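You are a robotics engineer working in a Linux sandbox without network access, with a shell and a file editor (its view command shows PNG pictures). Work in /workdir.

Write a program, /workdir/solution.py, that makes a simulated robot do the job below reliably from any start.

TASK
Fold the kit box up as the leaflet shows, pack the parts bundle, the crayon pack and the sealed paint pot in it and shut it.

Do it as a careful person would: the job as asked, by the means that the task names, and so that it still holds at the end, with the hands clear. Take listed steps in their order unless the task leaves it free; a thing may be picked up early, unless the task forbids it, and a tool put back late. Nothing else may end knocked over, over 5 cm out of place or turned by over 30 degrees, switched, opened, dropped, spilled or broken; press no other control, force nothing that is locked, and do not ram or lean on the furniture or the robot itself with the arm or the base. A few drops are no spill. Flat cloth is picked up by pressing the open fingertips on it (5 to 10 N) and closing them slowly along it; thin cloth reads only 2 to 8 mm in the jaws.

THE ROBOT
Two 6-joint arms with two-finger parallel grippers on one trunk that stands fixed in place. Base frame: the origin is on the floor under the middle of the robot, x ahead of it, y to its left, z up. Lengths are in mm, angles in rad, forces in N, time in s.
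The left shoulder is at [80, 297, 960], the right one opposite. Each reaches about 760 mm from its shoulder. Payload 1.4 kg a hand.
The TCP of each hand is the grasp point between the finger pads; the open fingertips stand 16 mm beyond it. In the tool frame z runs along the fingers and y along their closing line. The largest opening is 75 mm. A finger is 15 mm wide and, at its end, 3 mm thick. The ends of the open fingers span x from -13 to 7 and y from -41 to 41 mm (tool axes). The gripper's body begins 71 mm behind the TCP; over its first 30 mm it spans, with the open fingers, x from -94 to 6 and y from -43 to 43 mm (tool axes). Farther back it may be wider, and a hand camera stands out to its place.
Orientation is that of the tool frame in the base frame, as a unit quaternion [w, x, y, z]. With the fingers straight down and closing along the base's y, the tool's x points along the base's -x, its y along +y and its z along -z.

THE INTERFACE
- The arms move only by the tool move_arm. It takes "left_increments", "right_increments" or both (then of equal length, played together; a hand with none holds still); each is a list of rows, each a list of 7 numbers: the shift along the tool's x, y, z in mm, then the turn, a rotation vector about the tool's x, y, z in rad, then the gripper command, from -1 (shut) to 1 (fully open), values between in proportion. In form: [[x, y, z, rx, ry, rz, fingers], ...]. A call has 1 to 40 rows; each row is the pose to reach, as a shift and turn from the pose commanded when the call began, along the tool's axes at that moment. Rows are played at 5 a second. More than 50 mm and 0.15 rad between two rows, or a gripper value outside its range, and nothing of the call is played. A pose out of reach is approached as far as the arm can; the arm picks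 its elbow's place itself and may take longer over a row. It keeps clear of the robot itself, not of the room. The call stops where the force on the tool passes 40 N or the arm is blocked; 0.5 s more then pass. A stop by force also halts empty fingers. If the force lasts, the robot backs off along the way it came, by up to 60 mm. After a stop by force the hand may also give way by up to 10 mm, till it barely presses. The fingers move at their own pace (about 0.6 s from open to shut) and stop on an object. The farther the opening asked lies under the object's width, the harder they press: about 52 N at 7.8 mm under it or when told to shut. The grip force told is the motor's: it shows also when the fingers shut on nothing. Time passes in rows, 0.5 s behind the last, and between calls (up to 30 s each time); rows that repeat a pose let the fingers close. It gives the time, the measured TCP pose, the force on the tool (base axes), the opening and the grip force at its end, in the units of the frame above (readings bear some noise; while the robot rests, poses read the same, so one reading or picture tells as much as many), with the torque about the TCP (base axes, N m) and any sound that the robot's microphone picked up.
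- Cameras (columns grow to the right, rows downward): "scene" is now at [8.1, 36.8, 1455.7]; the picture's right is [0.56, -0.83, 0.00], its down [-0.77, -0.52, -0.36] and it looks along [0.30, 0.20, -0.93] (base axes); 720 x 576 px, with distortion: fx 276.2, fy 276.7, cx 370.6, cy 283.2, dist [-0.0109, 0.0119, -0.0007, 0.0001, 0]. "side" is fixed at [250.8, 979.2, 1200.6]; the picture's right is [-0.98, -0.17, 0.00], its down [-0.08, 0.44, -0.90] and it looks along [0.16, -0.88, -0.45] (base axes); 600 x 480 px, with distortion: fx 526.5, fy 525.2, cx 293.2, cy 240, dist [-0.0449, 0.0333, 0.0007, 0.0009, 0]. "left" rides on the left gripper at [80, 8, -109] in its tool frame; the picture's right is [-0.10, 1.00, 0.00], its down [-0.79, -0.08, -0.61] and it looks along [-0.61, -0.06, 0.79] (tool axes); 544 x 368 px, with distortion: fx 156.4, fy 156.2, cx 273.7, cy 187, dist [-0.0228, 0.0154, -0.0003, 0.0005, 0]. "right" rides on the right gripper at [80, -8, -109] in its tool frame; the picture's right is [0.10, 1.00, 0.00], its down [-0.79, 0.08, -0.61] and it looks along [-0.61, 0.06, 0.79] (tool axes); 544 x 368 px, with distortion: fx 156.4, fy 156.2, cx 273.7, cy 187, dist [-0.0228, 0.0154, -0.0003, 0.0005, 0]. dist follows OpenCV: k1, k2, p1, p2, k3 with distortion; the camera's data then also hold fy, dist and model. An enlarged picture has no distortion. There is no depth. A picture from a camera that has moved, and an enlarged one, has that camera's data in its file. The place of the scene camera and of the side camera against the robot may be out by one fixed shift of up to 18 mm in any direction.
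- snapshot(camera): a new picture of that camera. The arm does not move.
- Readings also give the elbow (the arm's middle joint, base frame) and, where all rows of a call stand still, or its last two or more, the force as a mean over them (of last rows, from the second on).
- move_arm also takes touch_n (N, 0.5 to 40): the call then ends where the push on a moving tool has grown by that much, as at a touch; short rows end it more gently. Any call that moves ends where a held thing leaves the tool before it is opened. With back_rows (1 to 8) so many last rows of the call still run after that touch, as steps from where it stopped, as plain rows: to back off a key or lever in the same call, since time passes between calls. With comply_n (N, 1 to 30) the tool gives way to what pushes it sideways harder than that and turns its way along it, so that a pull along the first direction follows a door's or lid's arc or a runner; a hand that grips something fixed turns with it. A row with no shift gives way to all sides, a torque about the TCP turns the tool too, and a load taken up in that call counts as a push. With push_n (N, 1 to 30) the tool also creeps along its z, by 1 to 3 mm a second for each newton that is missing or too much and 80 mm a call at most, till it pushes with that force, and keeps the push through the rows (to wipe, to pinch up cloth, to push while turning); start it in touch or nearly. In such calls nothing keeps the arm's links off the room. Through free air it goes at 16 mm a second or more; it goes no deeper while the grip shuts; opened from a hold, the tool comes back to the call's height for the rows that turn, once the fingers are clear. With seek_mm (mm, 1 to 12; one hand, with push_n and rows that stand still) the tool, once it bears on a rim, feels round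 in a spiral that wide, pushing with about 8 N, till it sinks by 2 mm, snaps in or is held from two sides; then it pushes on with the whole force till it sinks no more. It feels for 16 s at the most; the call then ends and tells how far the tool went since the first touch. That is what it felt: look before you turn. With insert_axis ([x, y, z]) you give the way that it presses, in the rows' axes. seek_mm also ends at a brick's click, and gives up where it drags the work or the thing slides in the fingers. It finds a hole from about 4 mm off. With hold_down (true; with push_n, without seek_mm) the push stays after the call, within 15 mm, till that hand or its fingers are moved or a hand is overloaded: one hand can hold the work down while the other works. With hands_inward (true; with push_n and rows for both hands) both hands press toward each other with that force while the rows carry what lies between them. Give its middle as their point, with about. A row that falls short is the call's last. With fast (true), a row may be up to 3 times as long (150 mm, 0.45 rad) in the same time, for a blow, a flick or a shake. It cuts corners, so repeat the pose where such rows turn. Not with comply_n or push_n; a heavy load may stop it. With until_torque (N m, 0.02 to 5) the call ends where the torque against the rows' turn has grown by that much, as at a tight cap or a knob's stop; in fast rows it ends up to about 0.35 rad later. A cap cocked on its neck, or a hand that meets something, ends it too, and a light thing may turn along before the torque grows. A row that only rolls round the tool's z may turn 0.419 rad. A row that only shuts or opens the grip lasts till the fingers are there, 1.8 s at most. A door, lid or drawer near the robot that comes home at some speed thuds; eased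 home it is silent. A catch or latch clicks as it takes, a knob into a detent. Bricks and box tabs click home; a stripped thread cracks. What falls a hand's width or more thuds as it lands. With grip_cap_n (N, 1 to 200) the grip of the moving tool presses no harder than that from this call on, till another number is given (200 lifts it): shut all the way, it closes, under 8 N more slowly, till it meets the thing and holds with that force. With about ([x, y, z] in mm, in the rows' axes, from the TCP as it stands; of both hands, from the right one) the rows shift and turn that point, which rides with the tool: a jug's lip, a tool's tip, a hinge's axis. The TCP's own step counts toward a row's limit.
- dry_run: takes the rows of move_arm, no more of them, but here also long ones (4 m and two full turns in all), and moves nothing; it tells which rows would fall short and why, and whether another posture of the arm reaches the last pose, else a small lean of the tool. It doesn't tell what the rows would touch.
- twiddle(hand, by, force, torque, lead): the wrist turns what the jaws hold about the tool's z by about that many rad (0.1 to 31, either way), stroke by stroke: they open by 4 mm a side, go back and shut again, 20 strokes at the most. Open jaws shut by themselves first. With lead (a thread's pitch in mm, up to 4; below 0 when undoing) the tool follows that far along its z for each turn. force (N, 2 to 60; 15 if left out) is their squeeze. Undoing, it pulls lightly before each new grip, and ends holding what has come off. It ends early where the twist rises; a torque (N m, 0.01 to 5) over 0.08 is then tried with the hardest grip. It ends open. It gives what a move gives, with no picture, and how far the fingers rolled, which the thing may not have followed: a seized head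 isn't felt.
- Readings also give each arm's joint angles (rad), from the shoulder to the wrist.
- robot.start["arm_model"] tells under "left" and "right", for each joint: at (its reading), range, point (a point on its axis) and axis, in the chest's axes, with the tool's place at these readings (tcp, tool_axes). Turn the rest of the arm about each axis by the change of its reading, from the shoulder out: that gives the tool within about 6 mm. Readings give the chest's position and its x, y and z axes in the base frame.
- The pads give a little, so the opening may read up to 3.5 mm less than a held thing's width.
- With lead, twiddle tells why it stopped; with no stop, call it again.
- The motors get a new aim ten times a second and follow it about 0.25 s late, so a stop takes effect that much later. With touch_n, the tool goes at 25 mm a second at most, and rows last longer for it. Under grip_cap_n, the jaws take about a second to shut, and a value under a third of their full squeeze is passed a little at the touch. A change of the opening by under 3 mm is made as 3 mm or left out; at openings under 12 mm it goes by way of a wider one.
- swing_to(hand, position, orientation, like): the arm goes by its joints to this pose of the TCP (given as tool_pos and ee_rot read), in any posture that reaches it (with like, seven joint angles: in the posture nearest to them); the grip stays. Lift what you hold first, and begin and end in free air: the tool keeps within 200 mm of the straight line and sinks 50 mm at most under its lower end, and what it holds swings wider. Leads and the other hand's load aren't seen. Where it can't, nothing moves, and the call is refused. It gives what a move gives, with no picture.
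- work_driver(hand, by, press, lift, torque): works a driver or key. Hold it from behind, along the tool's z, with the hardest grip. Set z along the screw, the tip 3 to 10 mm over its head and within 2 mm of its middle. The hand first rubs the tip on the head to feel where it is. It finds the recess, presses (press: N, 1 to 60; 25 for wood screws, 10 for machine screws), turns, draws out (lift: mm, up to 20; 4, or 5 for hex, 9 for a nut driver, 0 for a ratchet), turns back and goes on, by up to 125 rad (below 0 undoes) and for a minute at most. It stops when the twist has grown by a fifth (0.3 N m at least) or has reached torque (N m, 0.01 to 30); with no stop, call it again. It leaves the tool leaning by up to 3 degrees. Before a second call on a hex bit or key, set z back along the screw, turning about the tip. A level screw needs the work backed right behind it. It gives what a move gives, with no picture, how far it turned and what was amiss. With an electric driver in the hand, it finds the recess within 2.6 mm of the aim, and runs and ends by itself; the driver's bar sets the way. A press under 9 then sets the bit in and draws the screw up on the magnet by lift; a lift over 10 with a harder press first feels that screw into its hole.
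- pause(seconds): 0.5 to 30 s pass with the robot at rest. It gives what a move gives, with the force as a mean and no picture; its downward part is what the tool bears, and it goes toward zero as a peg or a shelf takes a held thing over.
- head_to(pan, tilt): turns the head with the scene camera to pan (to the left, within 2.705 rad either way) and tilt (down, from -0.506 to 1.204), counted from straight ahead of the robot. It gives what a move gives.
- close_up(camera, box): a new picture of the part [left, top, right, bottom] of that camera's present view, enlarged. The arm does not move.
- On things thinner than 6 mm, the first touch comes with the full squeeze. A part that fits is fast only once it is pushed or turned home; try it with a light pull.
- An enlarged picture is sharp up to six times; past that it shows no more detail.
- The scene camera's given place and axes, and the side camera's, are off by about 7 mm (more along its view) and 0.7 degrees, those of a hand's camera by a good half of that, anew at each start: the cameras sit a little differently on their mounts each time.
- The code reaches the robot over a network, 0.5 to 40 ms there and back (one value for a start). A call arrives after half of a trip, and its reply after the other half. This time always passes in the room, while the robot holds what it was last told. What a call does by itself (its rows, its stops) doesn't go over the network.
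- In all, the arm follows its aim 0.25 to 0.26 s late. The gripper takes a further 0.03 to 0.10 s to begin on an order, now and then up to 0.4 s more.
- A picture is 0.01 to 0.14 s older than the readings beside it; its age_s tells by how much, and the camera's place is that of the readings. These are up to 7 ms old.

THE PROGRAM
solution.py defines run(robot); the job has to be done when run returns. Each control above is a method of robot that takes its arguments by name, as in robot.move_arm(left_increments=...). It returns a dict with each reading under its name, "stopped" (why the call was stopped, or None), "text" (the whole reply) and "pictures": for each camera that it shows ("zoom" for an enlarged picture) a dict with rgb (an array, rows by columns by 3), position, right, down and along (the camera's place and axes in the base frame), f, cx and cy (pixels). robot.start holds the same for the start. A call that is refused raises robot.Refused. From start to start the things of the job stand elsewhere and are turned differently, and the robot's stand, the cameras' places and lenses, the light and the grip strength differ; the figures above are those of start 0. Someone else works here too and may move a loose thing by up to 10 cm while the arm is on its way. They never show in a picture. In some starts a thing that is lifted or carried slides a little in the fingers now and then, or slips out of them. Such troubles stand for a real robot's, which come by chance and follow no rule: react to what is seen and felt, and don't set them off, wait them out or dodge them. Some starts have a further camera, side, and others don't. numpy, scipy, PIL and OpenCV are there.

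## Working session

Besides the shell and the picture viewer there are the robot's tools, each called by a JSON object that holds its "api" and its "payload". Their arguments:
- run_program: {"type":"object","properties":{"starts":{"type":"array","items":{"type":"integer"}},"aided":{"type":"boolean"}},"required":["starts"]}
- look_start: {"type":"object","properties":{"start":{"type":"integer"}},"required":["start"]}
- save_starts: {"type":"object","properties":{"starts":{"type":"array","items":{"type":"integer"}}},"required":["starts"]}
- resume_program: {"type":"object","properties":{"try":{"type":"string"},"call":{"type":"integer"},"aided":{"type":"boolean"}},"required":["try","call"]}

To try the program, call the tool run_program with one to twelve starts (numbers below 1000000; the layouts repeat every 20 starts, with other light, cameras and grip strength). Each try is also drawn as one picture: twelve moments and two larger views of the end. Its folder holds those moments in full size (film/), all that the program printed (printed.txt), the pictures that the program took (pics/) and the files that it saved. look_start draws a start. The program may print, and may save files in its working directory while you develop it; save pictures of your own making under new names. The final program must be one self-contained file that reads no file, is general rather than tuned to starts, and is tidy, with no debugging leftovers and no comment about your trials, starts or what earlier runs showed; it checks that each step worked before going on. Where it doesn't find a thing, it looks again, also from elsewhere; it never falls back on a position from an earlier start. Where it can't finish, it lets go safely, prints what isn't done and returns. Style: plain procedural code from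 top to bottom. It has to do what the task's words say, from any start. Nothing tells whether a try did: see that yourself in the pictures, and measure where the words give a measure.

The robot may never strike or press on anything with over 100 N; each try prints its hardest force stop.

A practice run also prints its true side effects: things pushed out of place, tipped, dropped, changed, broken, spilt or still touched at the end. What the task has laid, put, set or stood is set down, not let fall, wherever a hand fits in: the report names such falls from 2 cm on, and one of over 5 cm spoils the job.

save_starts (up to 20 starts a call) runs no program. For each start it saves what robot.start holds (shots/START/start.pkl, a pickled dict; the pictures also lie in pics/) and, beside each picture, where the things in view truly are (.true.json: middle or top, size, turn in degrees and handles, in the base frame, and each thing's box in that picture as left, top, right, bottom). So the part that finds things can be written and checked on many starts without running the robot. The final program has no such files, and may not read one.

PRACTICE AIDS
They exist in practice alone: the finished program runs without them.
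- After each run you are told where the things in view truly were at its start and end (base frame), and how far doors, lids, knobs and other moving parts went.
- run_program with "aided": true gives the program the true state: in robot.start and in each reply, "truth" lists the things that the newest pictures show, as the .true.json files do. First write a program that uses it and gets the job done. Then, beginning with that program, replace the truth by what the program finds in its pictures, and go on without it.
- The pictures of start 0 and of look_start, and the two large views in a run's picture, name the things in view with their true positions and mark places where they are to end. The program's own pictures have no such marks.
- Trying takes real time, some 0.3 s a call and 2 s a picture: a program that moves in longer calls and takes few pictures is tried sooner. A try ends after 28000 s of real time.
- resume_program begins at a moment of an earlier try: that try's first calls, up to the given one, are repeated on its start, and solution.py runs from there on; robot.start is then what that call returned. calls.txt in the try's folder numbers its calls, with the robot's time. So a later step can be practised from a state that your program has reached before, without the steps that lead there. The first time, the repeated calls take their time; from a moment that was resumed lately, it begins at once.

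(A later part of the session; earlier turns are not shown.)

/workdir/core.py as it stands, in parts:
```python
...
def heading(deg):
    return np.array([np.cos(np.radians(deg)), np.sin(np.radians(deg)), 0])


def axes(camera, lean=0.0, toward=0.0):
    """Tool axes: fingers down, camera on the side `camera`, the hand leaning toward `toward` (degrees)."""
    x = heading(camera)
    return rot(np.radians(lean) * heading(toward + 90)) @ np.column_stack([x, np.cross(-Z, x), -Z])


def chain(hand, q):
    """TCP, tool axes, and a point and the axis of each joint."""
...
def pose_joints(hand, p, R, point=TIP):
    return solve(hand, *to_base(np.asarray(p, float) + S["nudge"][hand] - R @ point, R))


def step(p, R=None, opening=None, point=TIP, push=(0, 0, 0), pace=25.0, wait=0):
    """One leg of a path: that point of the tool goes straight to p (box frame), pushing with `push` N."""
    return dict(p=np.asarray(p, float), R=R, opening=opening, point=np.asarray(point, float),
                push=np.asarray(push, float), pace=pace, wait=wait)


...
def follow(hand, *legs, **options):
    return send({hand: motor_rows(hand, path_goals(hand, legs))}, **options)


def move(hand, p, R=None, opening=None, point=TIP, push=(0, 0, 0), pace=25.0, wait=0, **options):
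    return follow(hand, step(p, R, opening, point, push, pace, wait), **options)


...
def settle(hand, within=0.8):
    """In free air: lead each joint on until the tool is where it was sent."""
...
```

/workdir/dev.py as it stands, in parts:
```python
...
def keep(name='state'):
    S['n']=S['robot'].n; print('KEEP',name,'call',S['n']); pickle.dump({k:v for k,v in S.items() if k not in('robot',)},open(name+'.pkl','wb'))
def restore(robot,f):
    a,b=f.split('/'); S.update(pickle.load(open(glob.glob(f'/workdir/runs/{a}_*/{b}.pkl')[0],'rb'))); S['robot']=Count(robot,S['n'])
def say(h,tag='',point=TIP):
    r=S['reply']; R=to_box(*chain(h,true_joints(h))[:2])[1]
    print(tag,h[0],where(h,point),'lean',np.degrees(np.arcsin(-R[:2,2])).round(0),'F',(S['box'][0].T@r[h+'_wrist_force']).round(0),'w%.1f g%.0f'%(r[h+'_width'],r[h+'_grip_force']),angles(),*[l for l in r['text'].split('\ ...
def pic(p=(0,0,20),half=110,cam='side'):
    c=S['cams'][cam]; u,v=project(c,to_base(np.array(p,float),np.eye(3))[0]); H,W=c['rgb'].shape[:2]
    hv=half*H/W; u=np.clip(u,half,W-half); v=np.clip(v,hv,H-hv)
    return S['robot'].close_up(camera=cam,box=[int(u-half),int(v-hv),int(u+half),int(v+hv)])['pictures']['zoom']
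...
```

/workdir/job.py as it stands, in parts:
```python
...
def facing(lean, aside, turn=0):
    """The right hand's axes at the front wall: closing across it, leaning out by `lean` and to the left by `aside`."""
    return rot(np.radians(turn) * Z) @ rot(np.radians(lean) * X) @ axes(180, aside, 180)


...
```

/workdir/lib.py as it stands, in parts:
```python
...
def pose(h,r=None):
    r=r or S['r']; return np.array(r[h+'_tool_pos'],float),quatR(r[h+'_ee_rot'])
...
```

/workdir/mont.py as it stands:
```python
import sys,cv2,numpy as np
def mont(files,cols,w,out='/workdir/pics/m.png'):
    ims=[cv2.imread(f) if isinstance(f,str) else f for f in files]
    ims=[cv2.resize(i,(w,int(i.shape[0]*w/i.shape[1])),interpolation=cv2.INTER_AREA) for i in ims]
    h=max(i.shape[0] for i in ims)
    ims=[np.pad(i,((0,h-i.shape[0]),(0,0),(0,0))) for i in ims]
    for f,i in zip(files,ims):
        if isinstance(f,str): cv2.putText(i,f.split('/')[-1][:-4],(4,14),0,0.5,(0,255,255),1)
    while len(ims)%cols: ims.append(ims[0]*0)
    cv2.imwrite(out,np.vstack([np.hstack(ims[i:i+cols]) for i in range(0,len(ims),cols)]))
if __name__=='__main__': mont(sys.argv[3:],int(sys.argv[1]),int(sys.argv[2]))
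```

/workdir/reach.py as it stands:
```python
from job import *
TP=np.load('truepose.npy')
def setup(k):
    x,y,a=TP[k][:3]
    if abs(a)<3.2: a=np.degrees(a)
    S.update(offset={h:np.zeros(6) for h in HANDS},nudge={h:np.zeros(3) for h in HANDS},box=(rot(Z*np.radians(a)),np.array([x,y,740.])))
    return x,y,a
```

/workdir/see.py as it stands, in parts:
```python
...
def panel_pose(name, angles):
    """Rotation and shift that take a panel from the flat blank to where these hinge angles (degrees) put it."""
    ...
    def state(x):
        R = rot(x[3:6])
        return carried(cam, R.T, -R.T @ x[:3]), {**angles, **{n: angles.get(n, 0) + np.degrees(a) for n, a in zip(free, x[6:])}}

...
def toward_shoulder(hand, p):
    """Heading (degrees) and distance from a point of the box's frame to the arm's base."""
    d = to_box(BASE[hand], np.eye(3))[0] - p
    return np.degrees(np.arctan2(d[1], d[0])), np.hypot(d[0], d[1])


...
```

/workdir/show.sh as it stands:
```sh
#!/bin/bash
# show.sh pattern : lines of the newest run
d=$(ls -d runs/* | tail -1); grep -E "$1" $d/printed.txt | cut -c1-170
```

{"api": "resume_program", "payload": {"try": "022_start18", "call": 24, "aided": true}}

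```text
start 18: the program ran to its end; ended at 250 s after 134 calls; force stops 0; side effects: kit box is still touched; kit box front is still touched; kit box inner is still touched; kit box right side is still touched; picture: runs/061_start18/film.png
truly, at the start (base frame, mm): kit box middle [376.0, 122.0, 741.0], turned 35.0 degrees; parts bundle middle [658.0, -39.0, 755.0], turned -37.0 degrees; kit box inside top [375.0, 123.0, 743.0], turned 35.0 degrees; crayon pack middle [610.0, -103.0, 755.0], turned -37.0 degrees; sealed paint pot middle [563.0, -168.0, 759.0], turned -37.0 degrees; kit box left side middle [284.0, 57.0, 741.0], turned to 0.0 degrees (shut 90.0, open 0.0); kit box left front ear middle [342.0, -25.0, 741.0], turned to 0.0 degrees (shut 90.0, open 0.0); kit box back wall middle [319.0, 204.0, 741.0], turned to -0.0 degrees (shut 90.0, open 0.0); kit box left back ear middle [227.0, 139.0, 741.0], turned to 0.0 degrees (shut 90.0, open 0.0); kit box front wall middle [434.0, 40.0, 741.0], turned to -0.0 degrees (shut 90.0, open 0.0); kit box wall top middle [446.0, 22.0, 741.0], turned to 0.0 degrees (shut 90.0, open 0.0); kit box right side middle [468.0, 187.0, 741.0], turned to 0.0 degrees (shut 90.0, open 0.0); kit box inner wall middle [459.0, 4.0, 741.0], turned to 0.0 degrees (shut 90.0, open 0.0); kit box lid middle [264.0, 282.0, 741.0], turned to 0.0 degrees (shut 90.0, open 0.0); kit box right back ear middle [411.0, 268.0, 741.0], turned to 0.0 degrees (shut 90.0, open 0.0); kit box left lid wing middle [178.0, 225.0, 741.0], turned to 0.0 degrees (shut 90.0, open 0.0)
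truly, at the end (base frame, mm): kit box middle [393.0, 118.0, 741.0], turned 34.0 degrees; parts bundle middle [658.0, -39.0, 755.0], turned -37.0 degrees; kit box inside top [392.0, 119.0, 743.0], turned 34.0 degrees; crayon pack middle [610.0, -103.0, 755.0], turned -37.0 degrees; sealed paint pot middle [563.0, -168.0, 759.0], turned -37.0 degrees; kit box front wall middle [439.0, 50.0, 760.0], turned to 89.6 degrees (shut 90.0, open 0.0); kit box inner wall middle [435.0, 55.0, 762.0], turned to 101.9 degrees (shut 90.0, open 0.0); kit box wall top middle [437.0, 53.0, 779.0], turned to 78.7 degrees (shut 90.0, open 0.0); kit box right back ear middle [419.0, 254.0, 760.0], turned to -10.3 degrees (shut 90.0, open 0.0); kit box left front ear middle [377.0, 13.0, 761.0], turned to 89.5 degrees (shut 90.0, open 0.0); kit box right side middle [471.0, 170.0, 760.0], turned to 91.4 degrees (shut 90.0, open 0.0); kit box right front ear middle [496.0, 92.0, 759.0], turned to 89.5 degrees (shut 90.0, open 0.0); kit box back wall middle [337.0, 201.0, 741.0], turned to 0.0 degrees (shut 90.0, open 0.0); kit box left side middle [315.0, 65.0, 760.0], turned to 88.1 degrees (shut 90.0, open 0.0); kit box right lid wing middle [370.0, 339.0, 754.0], turned to 1.4 degrees (shut 90.0, open 0.0); kit box lid middle [285.0, 279.0, 753.0], turned to 8.6 degrees (shut 90.0, open 0.0)
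truly, parts that move: kit box left side turns from 90 (shut) to 0 (open) degrees: 0 at the start, 0 to 142.7 on the way, 88.1 at the end; kit box left front ear turns from 90 (shut) to 0 (open) degrees: 0 at the start, -14 to 122.9 on the way, 89.5 at the end; kit box back wall turns from 90 (shut) to 0 (open) degrees: -0 at the start, -0.6 to 4.1 on the way, 0 at the end; kit box left back ear turns from 90 (shut) to 0 (open) degrees: 0 at the start, -14.3 to 0.1 on the way, -1.1 at the end; kit box front wall turns from 90 (shut) to 0 (open) degrees: -0 at the start, -0 to 91.4 on the way, 89.6 at the end; kit box wall top turns from 90 (shut) to 0 (open) degrees: 0 at the start, 0 to 98.7 on the way, 78.7 at the end; kit box right side turns from 90 (shut) to 0 (open) degrees: 0 at the start, 0 to 147.6 on the way, 91.4 at the end; kit box inner wall turns from 90 (shut) to 0 (open) degrees: 0 at the start, 0 to 103.7 on the way, 101.9 at the end
t4
KEEP raised call 130
upright l [94.8 49.7 10.1] lean [-1. 23.] F [ 4. -0.  9.] w2.3 g58 RS=92 RFE=89 FW=79 IW=5 box 396,121,744 34 t1
over [ 1. -3.  3.] r [-25.6 -79.9  66.1] lean [-10.  -1.] F [-2. -3. -3.] w39.9 g0 LFE=90 FW=90 WT=5 box 395,122,745 34 t2
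over [ 1. -2.  1.] r [-25.6 -80.6  67.6] lean [-10.  -1.] F [-1. -2. -3.] w39.9 g0 
over [4. 0. 5.] r [-28.6 -72.4  61.9] lean [-9. -0.] F [-13.  -7.   1.] w39.5 g0 LFE=92 RFE=93 WT=11 IW=8 box 394,122,742 34 t1
over [4. 1. 5.] r [-28.7 -73.   62.6] lean [-8. -0.] F [-15.  -7.  -1.] w39.5 g0 
over [4. 7. 2.] r [-28.7 -71.7  61.3] lean [-8.  1.] F [-9. -6.  2.] w39.5 g0 
over [3. 5. 2.] r [-28.4 -69.7  61.5] lean [-7.  1.] F [-11.  -7.   3.] w39.5 g0 RFE=99 WT=13 IW=10
top [ 2.  0. -1.] r [-27.5 -65.3  54.3] lean [-7.  2.] F [-4. -5.  9.] w39.5 g0 LFE=96 RFE=101 WT=26 IW=11 box 394,123,741 34 t0
top [ 2. -3.  0.] r [-26.9 -61.6  44.6] lean [-7.  2.] F [-4. -3. 13.] w39.5 g0 LFE=102 WT=51 IW=15
top [ 2. -3.  0.] r [-27.  -61.9  44.8] lean [-6.  1.] F [-3. -1. 14.] w39.9 g0 
top [ 2. -3.  1.] r [-26.9 -62.   44.5] lean [-6.  0.] F [-8. -2. 13.] w39.9 g0 WT=52
top [ 2. -2. -3.] r [-26.9 -63.4  42.1] lean [-6. -0.] F [-1. -1. 16.] w39.9 g0 LS=78 WT=54 IW=17
top [ 2. -2. -1.] r [-26.7 -63.1  40.2] lean [-5. -0.] F [-7. -0. 17.] w39.9 g0 WT=57 IW=19
KEEP over call 144
out [ 2.  5. -3.] r [-26.9 -61.4  40.6] lean [-5. -0.] F [-15.  -4.  13.] w36.9 g0 LS=80 RFE=98 WT=60
out [ 1.  5. -3.] r [-26.1 -60.5  40.5] lean [-5.  0.] F [-4. -3. 12.] w36.9 g0 
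die [ 1.  7. -8.] r [-25.7 -61.8  36.1] lean [-5.  1.] F [-6. -1. 16.] w33.8 g0 LS=85 RFE=94 WT=72 IW=21
die [0. 5. 1.] r [-25.2 -60.5  27.2] lean [-5.  2.] F [-3. -1. 14.] w33.8 g0 LS=91 LFE=94 WT=99 IW=23
die [-9. -2. 18.] r [-16.4 -55.   -0.3] lean [-7.  2.] F [-3. -0.  8.] w27.4 g3 LFE=93 RFE=92 IW=52 box 395,122,741 34 t0
die [-10.  -1.  16.] r [-15.4 -55.7   2.1] lean [-8.  2.] F [15.  3.  1.] w27.4 g4 LFE=90 RFE=91
die [-8.  0.  7.] r [-17.3 -59.4   3.6] lean [-9.  1.] F [12.  0. -2.] w23.9 g16 WT=96 IW=59 box 394,122,742 34 t0
die [-5.  1.  5.] r [-20.2 -59.6   6. ] lean [-10.   1.] F [18.  1. -5.] w23.9 g15  box 393,119,743 33 t1
KEEP die call 153
   ! stopped in row 13 (right hand): the held thing left the tool; the commanded pose is now the measured one []
closed r [-21.6 -82.    1. ] lean [-11.  -0.] F [7. 0. 3.] w9.9 g5 LS=88 WT=78 IW=102 box 393,118,741 34 t0
squeeze r [-21.6 -82.4   1. ] lean [-11.  -0.] F [ 2. -1.  3.] w8.4 g58 
KEEP state call 158
```

```bash
cd /workdir && ./show.sh '^(pinch|regrip|press|off|sweep|side|lower|down|upright|KEEP)' | head -34
```

```text
pinch l [-93.5  -1.9  30.2] lean [-5.  0.] F [-1.  2. -1.] w1.9 g58 LS=84 box 378,122,742 35 t0
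off l [-96.9  -0.5  58.9] lean [-10.   0.] F [ 1.  0. -3.] w43.7 g0 LS=68 box 378,122,742 35 t0
regrip l [-96.9  -0.4  22.9] lean [-12.  -0.] F [-0.  1. -0.] w2.3 g58 LS=77 box 380,124,742 35 t0
press l [-68.4  -1.8   7.4] lean [44. -0.] F [-8.  4. 20.] w7.6 g8 LS=143 LFE=-14 LBE=-14 box 389,128,741 36 t0
off l [-92.2  -1.7  61.2] lean [2. 0.] F [ 1. -1. -3.] w40.3 g0 LS=84 LFE=-1 LBE=-1 box 382,126,742 36 t0
pinch l [94.7  1.  32.8] lean [4. 0.] F [ 4. -3. -0.] w1.9 g58 RS=83 box 380,126,742 36 t0
off l [99.6  0.1 59.3] lean [10.  1.] F [-4.  5. -3.] w44.5 g0 RS=68 box 389,126,741 35 t0
regrip l [98.  -1.4 23.5] lean [12.  0.] F [ 2. -0.  0.] w1.9 g58 RS=78 box 388,124,742 36 t0
press l [71.3 -3.8  9.5] lean [-45.   1.] F [ 4.  1. 22.] w7.2 g8 RS=148 RFE=-27 RBE=-27 box 390,125,741 35 t0
off l [94.5  0.6 62.8] lean [-2.  0.] F [ 1.  0. -3.] w39.9 g0 RS=86 RFE=-10 RBE=-10 box 387,124,742 35 t0
KEEP sides call 87
sweep l [-42.6 -88.4   1.9] lean [5. 1.] F [-2.  3. 16.] w56.6 g0 LS=85 LFE=13 box 386,122,742 35 t0
sweep l [-42.5 -88.7   2.2] lean [4. 2.] F [ 3. -9. 13.] w38.4 g0 LS=91 LFE=36 box 386,121,742 35 t0
sweep l [-46.2 -90.2   1.5] lean [7. 1.] F [-1.  4. 16.] w27.0 g0 LS=87 LFE=69 box 385,120,742 35 t0
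sweep l [-46.3 -90.5   3.2] lean [ 7. -2.] F [ 0. -5. 14.] w39.5 g0 LS=80 LFE=123 box 386,120,742 35 t0
off l [-54.7 -96.6  55.4] lean [5. 2.] F [-1.  1. -3.] w27.4 g0 LFE=70 box 384,120,742 35 t0
sweep l [ 38.5 -90.7   1.8] lean [-4.  2.] F [ 3. -6. 13.] w55.9 g0 RFE=12 box 387,121,742 35 t0
sweep l [ 39.  -91.6   2. ] lean [-4.  3.] F [ 0.  1. 13.] w38.0 g0 RS=91 RFE=37 box 389,121,742 35 t0
sweep l [ 42.  -89.7   0.8] lean [-5.  1.] F [-2.  6. 15.] w24.7 g0 RS=89 RFE=72 box 390,121,742 35 t0
sweep l [ 44.1 -89.9   0. ] lean [-6. -3.] F [ 1. -3. 16.] w39.1 g0 RS=82 RFE=130
off l [ 52.7 -96.7  55.9] lean [-5.  2.] F [-0.  0. -3.] w27.0 g0 RFE=74
KEEP ears call 114
side l [95.6 53.6  9.8] lean [17. 22.] F [-1.  1.  2.] w1.9 g58 RS=72 box 392,122,742 36 t0
KEEP tipped call 124
lower r [ -25.6 -119.8  104.9] lean [-11. -10.] F [ 5. -3.  0.] w0.0 g42 RS=81 FW=6 WT=3 IW=2 LID=20 box 384,140,806 30 t26
lower r [ -24.3 -120.9   92.2] lean [-11.  -9.] F [-15.  -4.  -1.] w0.0 g43 RS=86 FW=15 WT=9 IW=7 LID=14 RW=2 box 385,138,797 29 t21
lower r [ -22.4 -107.7   79.9] lean [-11.  -8.] F [-1. -2.  0.] w0.0 g42 LS=76 RS=80 LFE=75 RFE=78 FW=49 BW=1 LID=11 box 390,127,773 31 t12
lower r [-24.6 -93.   54.9] lean [-11.  -6.] F [-6. -3.  1.] w0.0 g43 RS=76 LFE=85 RFE=85 FW=76 LID=9 box 394,122,752 33 t4
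down l [98.8 50.   8.5] lean [17. 23.] F [-6.  6.  7.] w2.3 g58 WT=7 box 394,122,749 34 t4
KEEP raised call 130
upright l [94.8 49.7 10.1] lean [-1. 23.] F [ 4. -0.  9.] w2.3 g58 RS=92 RFE=89 FW=79 IW=5 box 396,121,744 34 t1
KEEP over call 144
KEEP die call 153
KEEP state call 158
```

```bash
cd /workdir && ls runs/061_start18/pics | grep zoom.png | tail -4; python3 mont.py 3 500 $(ls runs/061_start18/pics/*zoom.png | tail -3); cat > solution.py <<'EOF'
import sys; sys.path.insert(0,'/workdir')
from job import *
def run(robot):
    restore(robot,'061/state')
    hand,R='right',facing(0,10); c=(6,0,16)
    print(S['reply']['text'][:120], S['reply'].keys())
    for w in (12,16,24,40):
        move(hand,[-22,-80,8],R,w,c,wait=3); say(hand,f'open {w}',c)
    pic((0,-80,30),90)
EOF
```

```text
158_zoom.png
173_zoom.png
183_zoom.png
188_zoom.png
```

View /workdir/pics/m.png

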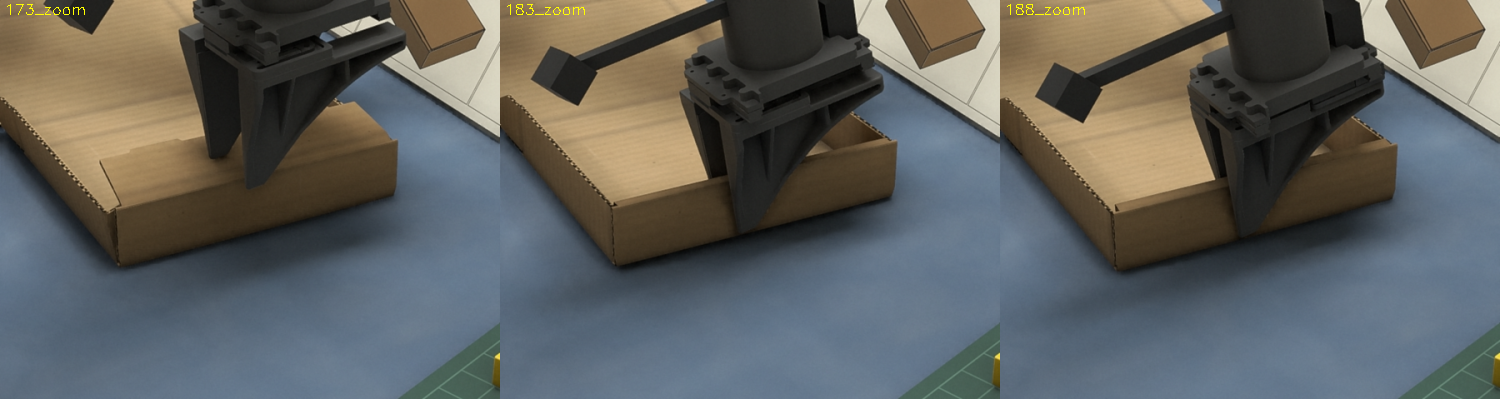

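{"api": "resume_program", "payload": {"try": "061_start18", "call": 158, "aided": true}}

```text
start 18: the program ran to its end; ended at 256 s after 5 calls; force stops 0; side effects: kit box right side is still touched; picture: runs/062_start18/film.png
truly, at the start (base frame, mm): kit box middle [376.0, 122.0, 741.0], turned 35.0 degrees; parts bundle middle [658.0, -39.0, 755.0], turned -37.0 degrees; kit box inside top [375.0, 123.0, 743.0], turned 35.0 degrees; crayon pack middle [610.0, -103.0, 755.0], turned -37.0 degrees; sealed paint pot middle [563.0, -168.0, 759.0], turned -37.0 degrees; kit box left side middle [284.0, 57.0, 741.0], turned to 0.0 degrees (shut 90.0, open 0.0); kit box left front ear middle [342.0, -25.0, 741.0], turned to 0.0 degrees (shut 90.0, open 0.0); kit box back wall middle [319.0, 204.0, 741.0], turned to -0.0 degrees (shut 90.0, open 0.0); kit box left back ear middle [227.0, 139.0, 741.0], turned to 0.0 degrees (shut 90.0, open 0.0); kit box front wall middle [434.0, 40.0, 741.0], turned to -0.0 degrees (shut 90.0, open 0.0); kit box wall top middle [446.0, 22.0, 741.0], turned to 0.0 degrees (shut 90.0, open 0.0); kit box right side middle [468.0, 187.0, 741.0], turned to 0.0 degrees (shut 90.0, open 0.0); kit box inner wall middle [459.0, 4.0, 741.0], turned to 0.0 degrees (shut 90.0, open 0.0); kit box lid middle [264.0, 282.0, 741.0], turned to 0.0 degrees (shut 90.0, open 0.0); kit box right back ear middle [411.0, 268.0, 741.0], turned to 0.0 degrees (shut 90.0, open 0.0); kit box left lid wing middle [178.0, 225.0, 741.0], turned to 0.0 degrees (shut 90.0, open 0.0)
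truly, at the end (base frame, mm): kit box middle [393.0, 118.0, 741.0], turned 34.0 degrees; parts bundle middle [658.0, -39.0, 755.0], turned -37.0 degrees; kit box inside top [392.0, 119.0, 743.0], turned 34.0 degrees; crayon pack middle [610.0, -103.0, 755.0], turned -37.0 degrees; sealed paint pot middle [563.0, -168.0, 759.0], turned -37.0 degrees; kit box inner wall middle [435.0, 56.0, 762.0], turned to 99.2 degrees (shut 90.0, open 0.0); kit box front wall middle [439.0, 50.0, 760.0], turned to 89.3 degrees (shut 90.0, open 0.0); kit box wall top middle [437.0, 52.0, 779.0], turned to 79.5 degrees (shut 90.0, open 0.0); kit box right back ear middle [419.0, 254.0, 760.0], turned to -10.3 degrees (shut 90.0, open 0.0); kit box left front ear middle [377.0, 13.0, 761.0], turned to 89.4 degrees (shut 90.0, open 0.0); kit box right side middle [471.0, 170.0, 760.0], turned to 91.4 degrees (shut 90.0, open 0.0); kit box right front ear middle [496.0, 92.0, 759.0], turned to 89.5 degrees (shut 90.0, open 0.0); kit box back wall middle [337.0, 201.0, 741.0], turned to 0.0 degrees (shut 90.0, open 0.0); kit box left side middle [315.0, 65.0, 760.0], turned to 88.0 degrees (shut 90.0, open 0.0); kit box right lid wing middle [370.0, 339.0, 754.0], turned to 1.4 degrees (shut 90.0, open 0.0); kit box lid middle [285.0, 279.0, 753.0], turned to 8.6 degrees (shut 90.0, open 0.0)
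truly, parts that move: kit box left side turns from 90 (shut) to 0 (open) degrees: 0 at the start, 0 to 142.7 on the way, 88 at the end; kit box left front ear turns from 90 (shut) to 0 (open) degrees: 0 at the start, -14 to 122.9 on the way, 89.4 at the end; kit box back wall turns from 90 (shut) to 0 (open) degrees: -0 at the start, -0.6 to 4.1 on the way, 0 at the end; kit box left back ear turns from 90 (shut) to 0 (open) degrees: 0 at the start, -14.3 to 0.1 on the way, -1.1 at the end; kit box front wall turns from 90 (shut) to 0 (open) degrees: -0 at the start, -0 to 91.4 on the way, 89.3 at the end; kit box wall top turns from 90 (shut) to 0 (open) degrees: 0 at the start, 0 to 98.7 on the way, 79.5 at the end; kit box right side turns from 90 (shut) to 0 (open) degrees: 0 at the start, 0 to 147.6 on the way, 91.4 at the end; kit box inner wall turns from 90 (shut) to 0 (open) degrees: 0 at the start, 0 to 103.7 on the way, 99.2 at the end
clock: 249.8
left_tool_pos: [436.5, 217.0, 770.1]
left_ee_rot: [0.203, 0.467, 0.858, -0.068]
left_wrist_force: [-0.8, -0 dict_keys(['stopped', 'text', 'clock', 'left_tool_pos', 'left_ee_rot', 'left_wrist_force', 'left_mean force', 'left_ft_torque', 'left_width', 'left_grip_force', 'left_joint angles', 'left_elbow', 'right_tool_pos', 'right_ee_rot', 'right_wrist_force', 'right_mean force', 'right_ft_torque', 'right_width', 'right_grip_force', 'right_joint angles', 'right_elbow', "right joints allow a turn about the tool's z of", 'chest position', 'chest axes', 'head pan, tilt', 'truth', 'pictures'])
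open 12 r [-22.1 -82.6   8.3] lean [-10.  -0.] F [-7. -3.  0.] w12.5 g0 IW=100 box 393,118,742 34 t0
open 16 r [-21.5 -83.    7.6] lean [-10.  -0.] F [1. 1. 1.] w15.6 g0 
open 24 r [-22.7 -82.1   7.6] lean [-10.  -0.] F [-5. -2. -0.] w24.3 g0 
open 40 r [-22.7 -82.8   7.6] lean [-10.  -0.] F [-1. -2.  0.] w39.5 g0 WT=80 box 393,118,741 34 t0
```

```bash
cd /workdir
cat > solution.py <<'EOF'
import sys; sys.path.insert(0,'/workdir')
from job import *
def run(robot):
    restore(robot,'061/state')
    hand,R='right',facing(0,10); c=(6,0,16)
    follow(hand,step([-22,-82,8],R,30,c,wait=3),step([-22,-82,55],R,30,c),step([-22,-79,52],R,0,c,wait=2)); settle(hand); say(hand,'above',c)
    move(hand,[-22,-79,39],R,0,c,pace=3); say(hand,'touch',c)
    for f in (8,15,22,28):
        move(hand,[-22,-79,39],R,0,c,(0,0,-f),pace=5,wait=3); say(hand,f'press {f}',c)
    print(S['reply']['text'][:60])
    move(hand,[-22,-79,60],R,0,c,wait=5); say(hand,'off',c)
    keep()
EOF
```

```text
(no output)
```

{"api": "resume_program", "payload": {"try": "061_start18", "call": 158, "aided": true}}

```text
start 18: the program ran to its end; ended at 264 s after 10 calls; force stops 0; side effects: kit box right side is still touched; picture: runs/063_start18/film.png
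truly, at the start (base frame, mm): kit box middle [376.0, 122.0, 741.0], turned 35.0 degrees; parts bundle middle [658.0, -39.0, 755.0], turned -37.0 degrees; kit box inside top [375.0, 123.0, 743.0], turned 35.0 degrees; crayon pack middle [610.0, -103.0, 755.0], turned -37.0 degrees; sealed paint pot middle [563.0, -168.0, 759.0], turned -37.0 degrees; kit box left side middle [284.0, 57.0, 741.0], turned to 0.0 degrees (shut 90.0, open 0.0); kit box left front ear middle [342.0, -25.0, 741.0], turned to 0.0 degrees (shut 90.0, open 0.0); kit box back wall middle [319.0, 204.0, 741.0], turned to -0.0 degrees (shut 90.0, open 0.0); kit box left back ear middle [227.0, 139.0, 741.0], turned to 0.0 degrees (shut 90.0, open 0.0); kit box front wall middle [434.0, 40.0, 741.0], turned to -0.0 degrees (shut 90.0, open 0.0); kit box wall top middle [446.0, 22.0, 741.0], turned to 0.0 degrees (shut 90.0, open 0.0); kit box right side middle [468.0, 187.0, 741.0], turned to 0.0 degrees (shut 90.0, open 0.0); kit box inner wall middle [459.0, 4.0, 741.0], turned to 0.0 degrees (shut 90.0, open 0.0); kit box lid middle [264.0, 282.0, 741.0], turned to 0.0 degrees (shut 90.0, open 0.0); kit box right back ear middle [411.0, 268.0, 741.0], turned to 0.0 degrees (shut 90.0, open 0.0); kit box left lid wing middle [178.0, 225.0, 741.0], turned to 0.0 degrees (shut 90.0, open 0.0)
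truly, at the end (base frame, mm): kit box middle [393.0, 115.0, 742.0], turned 34.0 degrees; parts bundle middle [658.0, -39.0, 755.0], turned -37.0 degrees; kit box inside top [392.0, 116.0, 743.0], turned 34.0 degrees; crayon pack middle [610.0, -103.0, 755.0], turned -37.0 degrees; sealed paint pot middle [563.0, -168.0, 759.0], turned -37.0 degrees; kit box right back ear middle [418.0, 252.0, 760.0], turned to -10.3 degrees (shut 90.0, open 0.0); kit box wall top middle [437.0, 50.0, 779.0], turned to 80.9 degrees (shut 90.0, open 0.0); kit box inner wall middle [435.0, 53.0, 761.0], turned to 97.8 degrees (shut 90.0, open 0.0); kit box right side middle [470.0, 167.0, 760.0], turned to 91.0 degrees (shut 90.0, open 0.0); kit box front wall middle [439.0, 47.0, 760.0], turned to 89.2 degrees (shut 90.0, open 0.0); kit box left front ear middle [377.0, 10.0, 761.0], turned to 89.4 degrees (shut 90.0, open 0.0); kit box back wall middle [337.0, 198.0, 742.0], turned to -0.2 degrees (shut 90.0, open 0.0); kit box left side middle [314.0, 62.0, 760.0], turned to 88.1 degrees (shut 90.0, open 0.0); kit box right lid wing middle [368.0, 336.0, 753.0], turned to 1.4 degrees (shut 90.0, open 0.0); kit box lid middle [284.0, 276.0, 752.0], turned to 8.2 degrees (shut 90.0, open 0.0); kit box left back ear middle [258.0, 144.0, 760.0], turned to -1.1 degrees (shut 90.0, open 0.0)
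truly, parts that move: kit box left side turns from 90 (shut) to 0 (open) degrees: 0 at the start, 0 to 88.1 on the way, 88.1 at the end; kit box left front ear turns from 90 (shut) to 0 (open) degrees: 0 at the start, 0 to 89.5 on the way, 89.4 at the end; kit box back wall turns from 90 (shut) to 0 (open) degrees: -0 at the start, -0.3 to 0.3 on the way, -0.2 at the end; kit box left back ear turns from 90 (shut) to 0 (open) degrees: 0 at the start, -1.1 to 0 on the way, -1.1 at the end; kit box front wall turns from 90 (shut) to 0 (open) degrees: -0 at the start, -0 to 89.6 on the way, 89.2 at the end; kit box wall top turns from 90 (shut) to 0 (open) degrees: 0 at the start, 0 to 80.9 on the way, 80.9 at the end; kit box right side turns from 90 (shut) to 0 (open) degrees: 0 at the start, 0 to 91.4 on the way, 91 at the end; kit box inner wall turns from 90 (shut) to 0 (open) degrees: 0 at the start, 0 to 101.9 on the way, 97.8 at the end
above r [-22.8 -78.8  49.7] lean [-10.   0.] F [ 4. -1.  0.] w0.0 g39 IW=99 box 393,116,742 34 t0
touch r [-21.8 -77.9  40.1] lean [-10.   0.] F [-0.  0.  3.] w0.0 g39 WT=79
press 8 r [-29.5 -77.2  18.7] lean [-8. -0.] F [2. 0. 3.] w0.0 g38 
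   SOUND ['heard: click, click'] []
press 15 r [-39.5 -72.    0.5] lean [-6. -1.] F [-2.  0.  5.] w0.0 g39  box 393,115,742 34 t0 heard: click, click
press 22 r [-40.1 -72.1  -0.9] lean [-6. -1.] F [-2.  1. 12.] w0.0 g39 
press 28 r [-40.4 -71.2  -2.3] lean [-6. -1.] F [ 4.  3. 18.] w0.0 g39 
clock: 262.0
left_tool_pos: [436.1, 214.9, 770.4]
left_ee_ro
off r [-20.2 -77.4  64.9] lean [-11.  -0.] F [ 4.  1. -1.] w0.0 g39 IW=98
KEEP state call 168
```

```bash
cd /workdir
cat > t2.py <<'EOF'
from reach import *
from job import *
for k in range(20):
    setup(k); out=[]
    for name in ('left side','right side'):
        _,(u,v),lies,_=PANELS[name]; inward=lies+180; n=heading(inward)
        for side in (1,-1):
          res=[]
          for tilt in (12,0,-12,-24):
            best=0
            for lean in range(-12,64,2):
                a=np.radians(lean); p=np.array([u,0,1.35])+22*(np.sin(a)*n+np.cos(a)*Z)
                if pose_joints('left',p,axes(inward+90*side,lean,inward)@rot(np.radians(tilt)*Y))[1]<0.06: break
                best=max(best,lean)
            res.append(best)
          flat=min(pose_joints('left',np.array([u,0,z])-d*n,axes(inward+90*side,l,inward))[1] for d,z,l in ((20,0,-6),(20,60,-6),(0,0,36)))
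          out.append(f'{res} {flat:5.2f}')
    print(k,np.round(toward_shoulder('left',np.zeros(3))),*out,sep=' | ')
EOF
python3 t2.py
```

```text
0 | [149. 303.] | [50, 54, 58, 62]  0.53 | [0, 0, 0, 0] -0.24 | [54, 58, 2, 0]  0.13 | [62, 62, 60, 54]  0.47
1 | [121. 310.] | [52, 62, 62, 62]  0.70 | [0, 0, 0, 0] -0.96 | [0, 0, 0, 0] -0.39 | [62, 62, 62, 62]  0.53
2 | [ 82. 403.] | [0, 62, 62, 62]  0.34 | [0, 0, 0, 0] -0.94 | [0, 0, 0, 0] -0.86 | [42, 62, 62, 62]  0.53
3 | [ 89. 299.] | [62, 62, 62, 62]  0.71 | [0, 0, 0, 0] -1.05 | [0, 0, 0, 0] -0.99 | [62, 62, 62, 62]  0.72
4 | [102. 406.] | [36, 58, 62, 62]  0.56 | [0, 0, 0, 0] -0.95 | [0, 0, 0, 0] -0.83 | [0, 62, 62, 62]  0.23
5 | [123. 282.] | [58, 62, 62, 62]  0.74 | [0, 0, 0, 0] -0.98 | [0, 0, 0, 0] -0.35 | [62, 62, 62, 60]  0.60
6 | [110. 363.] | [46, 60, 62, 62]  0.65 | [0, 0, 0, 0] -1.06 | [0, 0, 0, 0] -0.64 | [62, 62, 62, 62]  0.43
7 | [114. 403.] | [32, 50, 62, 62]  0.46 | [0, 0, 0, 0] -0.99 | [0, 0, 0, 0] -0.57 | [0, 62, 62, 62]  0.07
8 | [114. 359.] | [44, 58, 62, 62]  0.61 | [0, 0, 0, 0] -1.03 | [0, 0, 0, 0] -0.55 | [62, 62, 62, 62]  0.42
9 | [108. 310.] | [58, 62, 62, 62]  0.80 | [0, 0, 0, 0] -0.94 | [0, 0, 0, 0] -0.69 | [62, 62, 62, 62]  0.60
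10 | [156. 345.] | [42, 46, 48, 52]  0.38 | [54, 0, 0, 0]  0.00 | [60, 62, 62, 0]  0.23 | [62, 62, 62, 58]  0.27
11 | [123. 290.] | [56, 62, 62, 62]  0.74 | [0, 0, 0, 0] -0.96 | [0, 0, 0, 0] -0.35 | [62, 62, 62, 60]  0.58
12 | [155. 311.] | [48, 52, 54, 58]  0.49 | [60, 0, 0, 0] -0.05 | [56, 58, 62, 0]  0.22 | [62, 62, 60, 56]  0.43
13 | [ 91. 290.] | [62, 62, 62, 62]  0.73 | [0, 0, 0, 0] -0.99 | [0, 0, 0, 0] -1.04 | [62, 62, 62, 62]  0.73
14 | [103. 321.] | [60, 62, 62, 62]  0.75 | [0, 0, 0, 0] -0.85 | [0, 0, 0, 0] -0.83 | [62, 62, 62, 62]  0.60
15 | [132. 381.] | [34, 44, 54, 62]  0.38 | [0, 0, 0, 0] -0.62 | [0, 0, 0, 0] -0.19 | [0, 0, 62, 62]  0.06
16 | [116. 325.] | [52, 62, 62, 62]  0.70 | [0, 0, 0, 0] -1.04 | [0, 0, 0, 0] -0.50 | [62, 62, 62, 62]  0.52
17 | [115. 371.] | [42, 56, 62, 62]  0.57 | [0, 0, 0, 0] -1.00 | [0, 0, 0, 0] -0.54 | [0, 62, 62, 62]  0.36
18 | [116. 363.] | [44, 56, 62, 62]  0.59 | [0, 0, 0, 0] -1.00 | [0, 0, 0, 0] -0.52 | [0, 62, 62, 62]  0.39
19 | [126. 367.] | [38, 50, 60, 62]  0.47 | [0, 0, 0, 0] -0.77 | [0, 0, 0, 0] -0.31 | [0, 62, 62, 62]  0.26
```

```bash
cd /workdir
cat > t3.py <<'EOF'
from reach import *
from job import *
def grip(name, angles, out, camera, tilt=0, along=0, up=0):
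    _, (u, v), lies, _ = PANELS[name]
    e, x = heading(lies), heading(camera)
    R, t = panel_pose(name, angles)
    return R @ (np.array([u, v, CARD/2+up]) + out*e + along*x) + t, R @ np.column_stack([x, np.cross(-e, x), -e]) @ rot(-np.radians(tilt)*Y)
def room(h,pose): 
    q,r=pose_joints(h,*pose); w=chain(h,q)[2][4]
    return r
def tilted(pose,a):
    R=rot(np.radians(a)*X); c=np.array([0,-83,0.]); return c+R@(pose[0]-c), R@pose[1]
for k in range(20):
    setup(k); h,d=toward_shoulder('left',np.zeros(3))
    turn=max(0,h-112); shift=np.clip(390-d,0,75)
    RB,tB=S['box']; S['box']=(RB@rot(Z*np.radians(turn)),tB+RB@np.array([-15,-shift,0]))
    h2,d2=toward_shoulder('left',np.zeros(3)); hr,dr=toward_shoulder('right',np.zeros(3))
    fw={'front wall':90}
    hold=[min(room('right',tilted(grip('front wall',fw,12,180,a,25,3.35),t)) for t in (0,25,48)) for a in (15,30,40)]
    p,R=tilted(grip('flap',{'lid':8},14,180),48); pick=room('left',(p,axes(180,10,90)))
    up={'back wall':80,'lid':10}
    lw=[room('left',grip('left wing',{**up,'left wing':a},21,90,65,50)) for a in (0,30,80,120,158)]
    rw=[room('left',grip('right wing',{**up,'right wing':a},21,90,65,50)) for a in (0,30,80,120,158)]
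    fl=[room('left',grip('flap',{'back wall':b,'lid':l,'flap':f},14,180)) for b,l,f in ((80,10,0),(70,10,70),(40,10,100),(3,2,147))]
    print(k,f'{h2:.0f} {d2:.0f} R {hr:.0f} {dr:.0f}','hold',np.round(hold,2).tolist(),'pick %.2f'%pick,'lw',np.round(lw,1),'rw',np.round(rw,1),'fl',np.round(fl,1))
EOF
python3 t3.py
```

```text
0 100 337 R 177 575 hold [-0.82, -0.09, 0.4] pick 0.06 lw [0.3 0.1 0.  0.1 0.3] rw [ 0.1 -0.  -0.1  0.1  0.4] fl [ 0.3 -0.5 -0.2  0.4]
1 104 370 R -174 524 hold [0.09, 0.64, 0.67] pick 0.10 lw [ 0.4  0.2 -0.1 -0.   0.2] rw [ 0.  -0.2 -0.2  0.1  0.5] fl [ 0.3 -0.7 -0.2  0.3]
2 80 405 R 157 542 hold [-1.47, -0.91, -0.48] pick 0.13 lw [ 0.  -0.3 -0.4 -0.1  0.4] rw [ 0.3  0.1 -0.2 -0.1  0.2] fl [ 0.3 -0.8 -0.3  0.2]
3 87 375 R 169 522 hold [-0.77, -0.11, 0.38] pick 0.10 lw [ 0.2 -0.1 -0.2  0.   0.3] rw [ 0.2  0.  -0.1  0.   0.3] fl [ 0.3 -0.7 -0.2  0.3]
4 100 403 R 176 559 hold [-0.76, -0.04, 0.46] pick 0.12 lw [ 0.3  0.1 -0.2 -0.1  0.2] rw [ 0.  -0.3 -0.4 -0.   0.4] fl [ 0.3 -0.9 -0.3  0.1]
5 103 341 R -161 457 hold [0.68, 0.72, 0.69] pick 0.07 lw [0.4 0.2 0.  0.1 0.3] rw [ 0.1 -0.1 -0.1  0.1  0.5] fl [ 0.3 -0.5 -0.2  0.3]
6 107 384 R 180 587 hold [-0.79, -0.05, 0.44] pick 0.10 lw [ 0.4  0.2 -0.1 -0.   0.2] rw [-0.1 -0.4 -0.3  0.1  0.5] fl [ 0.3 -0.8 -0.3  0.2]
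7 110 398 R -162 464 hold [0.68, 0.71, 0.74] pick 0.10 lw [ 0.4  0.2 -0.1 -0.1  0.1] rw [-0.2 -0.4 -0.4  0.   0.5] fl [ 0.3 -0.9 -0.3  0.2]
8 108 382 R -174 552 hold [-0.19, 0.56, 0.68] pick 0.10 lw [ 0.4  0.2 -0.1 -0.   0.2] rw [-0.1 -0.4 -0.3  0.1  0.5] fl [ 0.3 -0.7 -0.3  0.2]
9 103 378 R -176 523 hold [-0.01, 0.63, 0.65] pick 0.10 lw [ 0.4  0.1 -0.1 -0.   0.2] rw [ 0.  -0.2 -0.3  0.1  0.4] fl [ 0.3 -0.7 -0.3  0.2]
10 104 353 R 173 628 hold [-1.5, -0.78, -0.28] pick 0.08 lw [ 0.4  0.2 -0.   0.   0.2] rw [ 0.  -0.1 -0.1  0.1  0.5] fl [ 0.3 -0.6 -0.2  0.3]
11 103 349 R -175 542 hold [-0.14, 0.61, 0.67] pick 0.08 lw [ 0.4  0.2 -0.   0.1  0.2] rw [ 0.1 -0.1 -0.1  0.1  0.5] fl [ 0.3 -0.6 -0.2  0.3]
12 99 338 R -179 547 hold [-0.39, 0.35, 0.63] pick 0.06 lw [0.3 0.1 0.  0.1 0.3] rw [ 0.1 -0.  -0.1  0.1  0.4] fl [ 0.3 -0.5 -0.2  0.4]
13 88 365 R 164 572 hold [-1.42, -0.78, -0.3] pick 0.09 lw [ 0.2 -0.  -0.1  0.   0.3] rw [ 0.2  0.  -0.1  0.   0.3] fl [ 0.3 -0.6 -0.2  0.3]
14 98 386 R 165 633 hold [-1.94, -1.27, -0.77] pick 0.11 lw [ 0.3  0.1 -0.1 -0.   0.2] rw [ 0.1 -0.2 -0.3  0.   0.4] fl [ 0.3 -0.8 -0.3  0.2]
15 109 378 R -167 509 hold [0.58, 0.69, 0.75] pick 0.09 lw [ 0.4  0.2 -0.  -0.   0.2] rw [-0.1 -0.4 -0.3  0.1  0.5] fl [ 0.3 -0.7 -0.3  0.2]
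16 106 379 R -157 421 hold [0.68, 0.69, 0.51] pick 0.10 lw [ 0.4  0.2 -0.1 -0.   0.2] rw [-0.  -0.3 -0.3  0.1  0.5] fl [ 0.3 -0.7 -0.3  0.2]
17 109 382 R -164 479 hold [0.68, 0.7, 0.76] pick 0.10 lw [ 0.4  0.2 -0.1 -0.   0.2] rw [-0.1 -0.4 -0.3  0.1  0.5] fl [ 0.3 -0.7 -0.3  0.2]
18 108 382 R -168 505 hold [0.56, 0.68, 0.73] pick 0.10 lw [ 0.4  0.2 -0.1 -0.   0.2] rw [-0.1 -0.4 -0.3  0.1  0.5] fl [ 0.3 -0.7 -0.3  0.2]
19 108 378 R -163 477 hold [0.68, 0.7, 0.76] pick 0.10 lw [ 0.4  0.2 -0.  -0.   0.2] rw [-0.1 -0.3 -0.3  0.1  0.5] fl [ 0.3 -0.7 -0.3  0.2]
```

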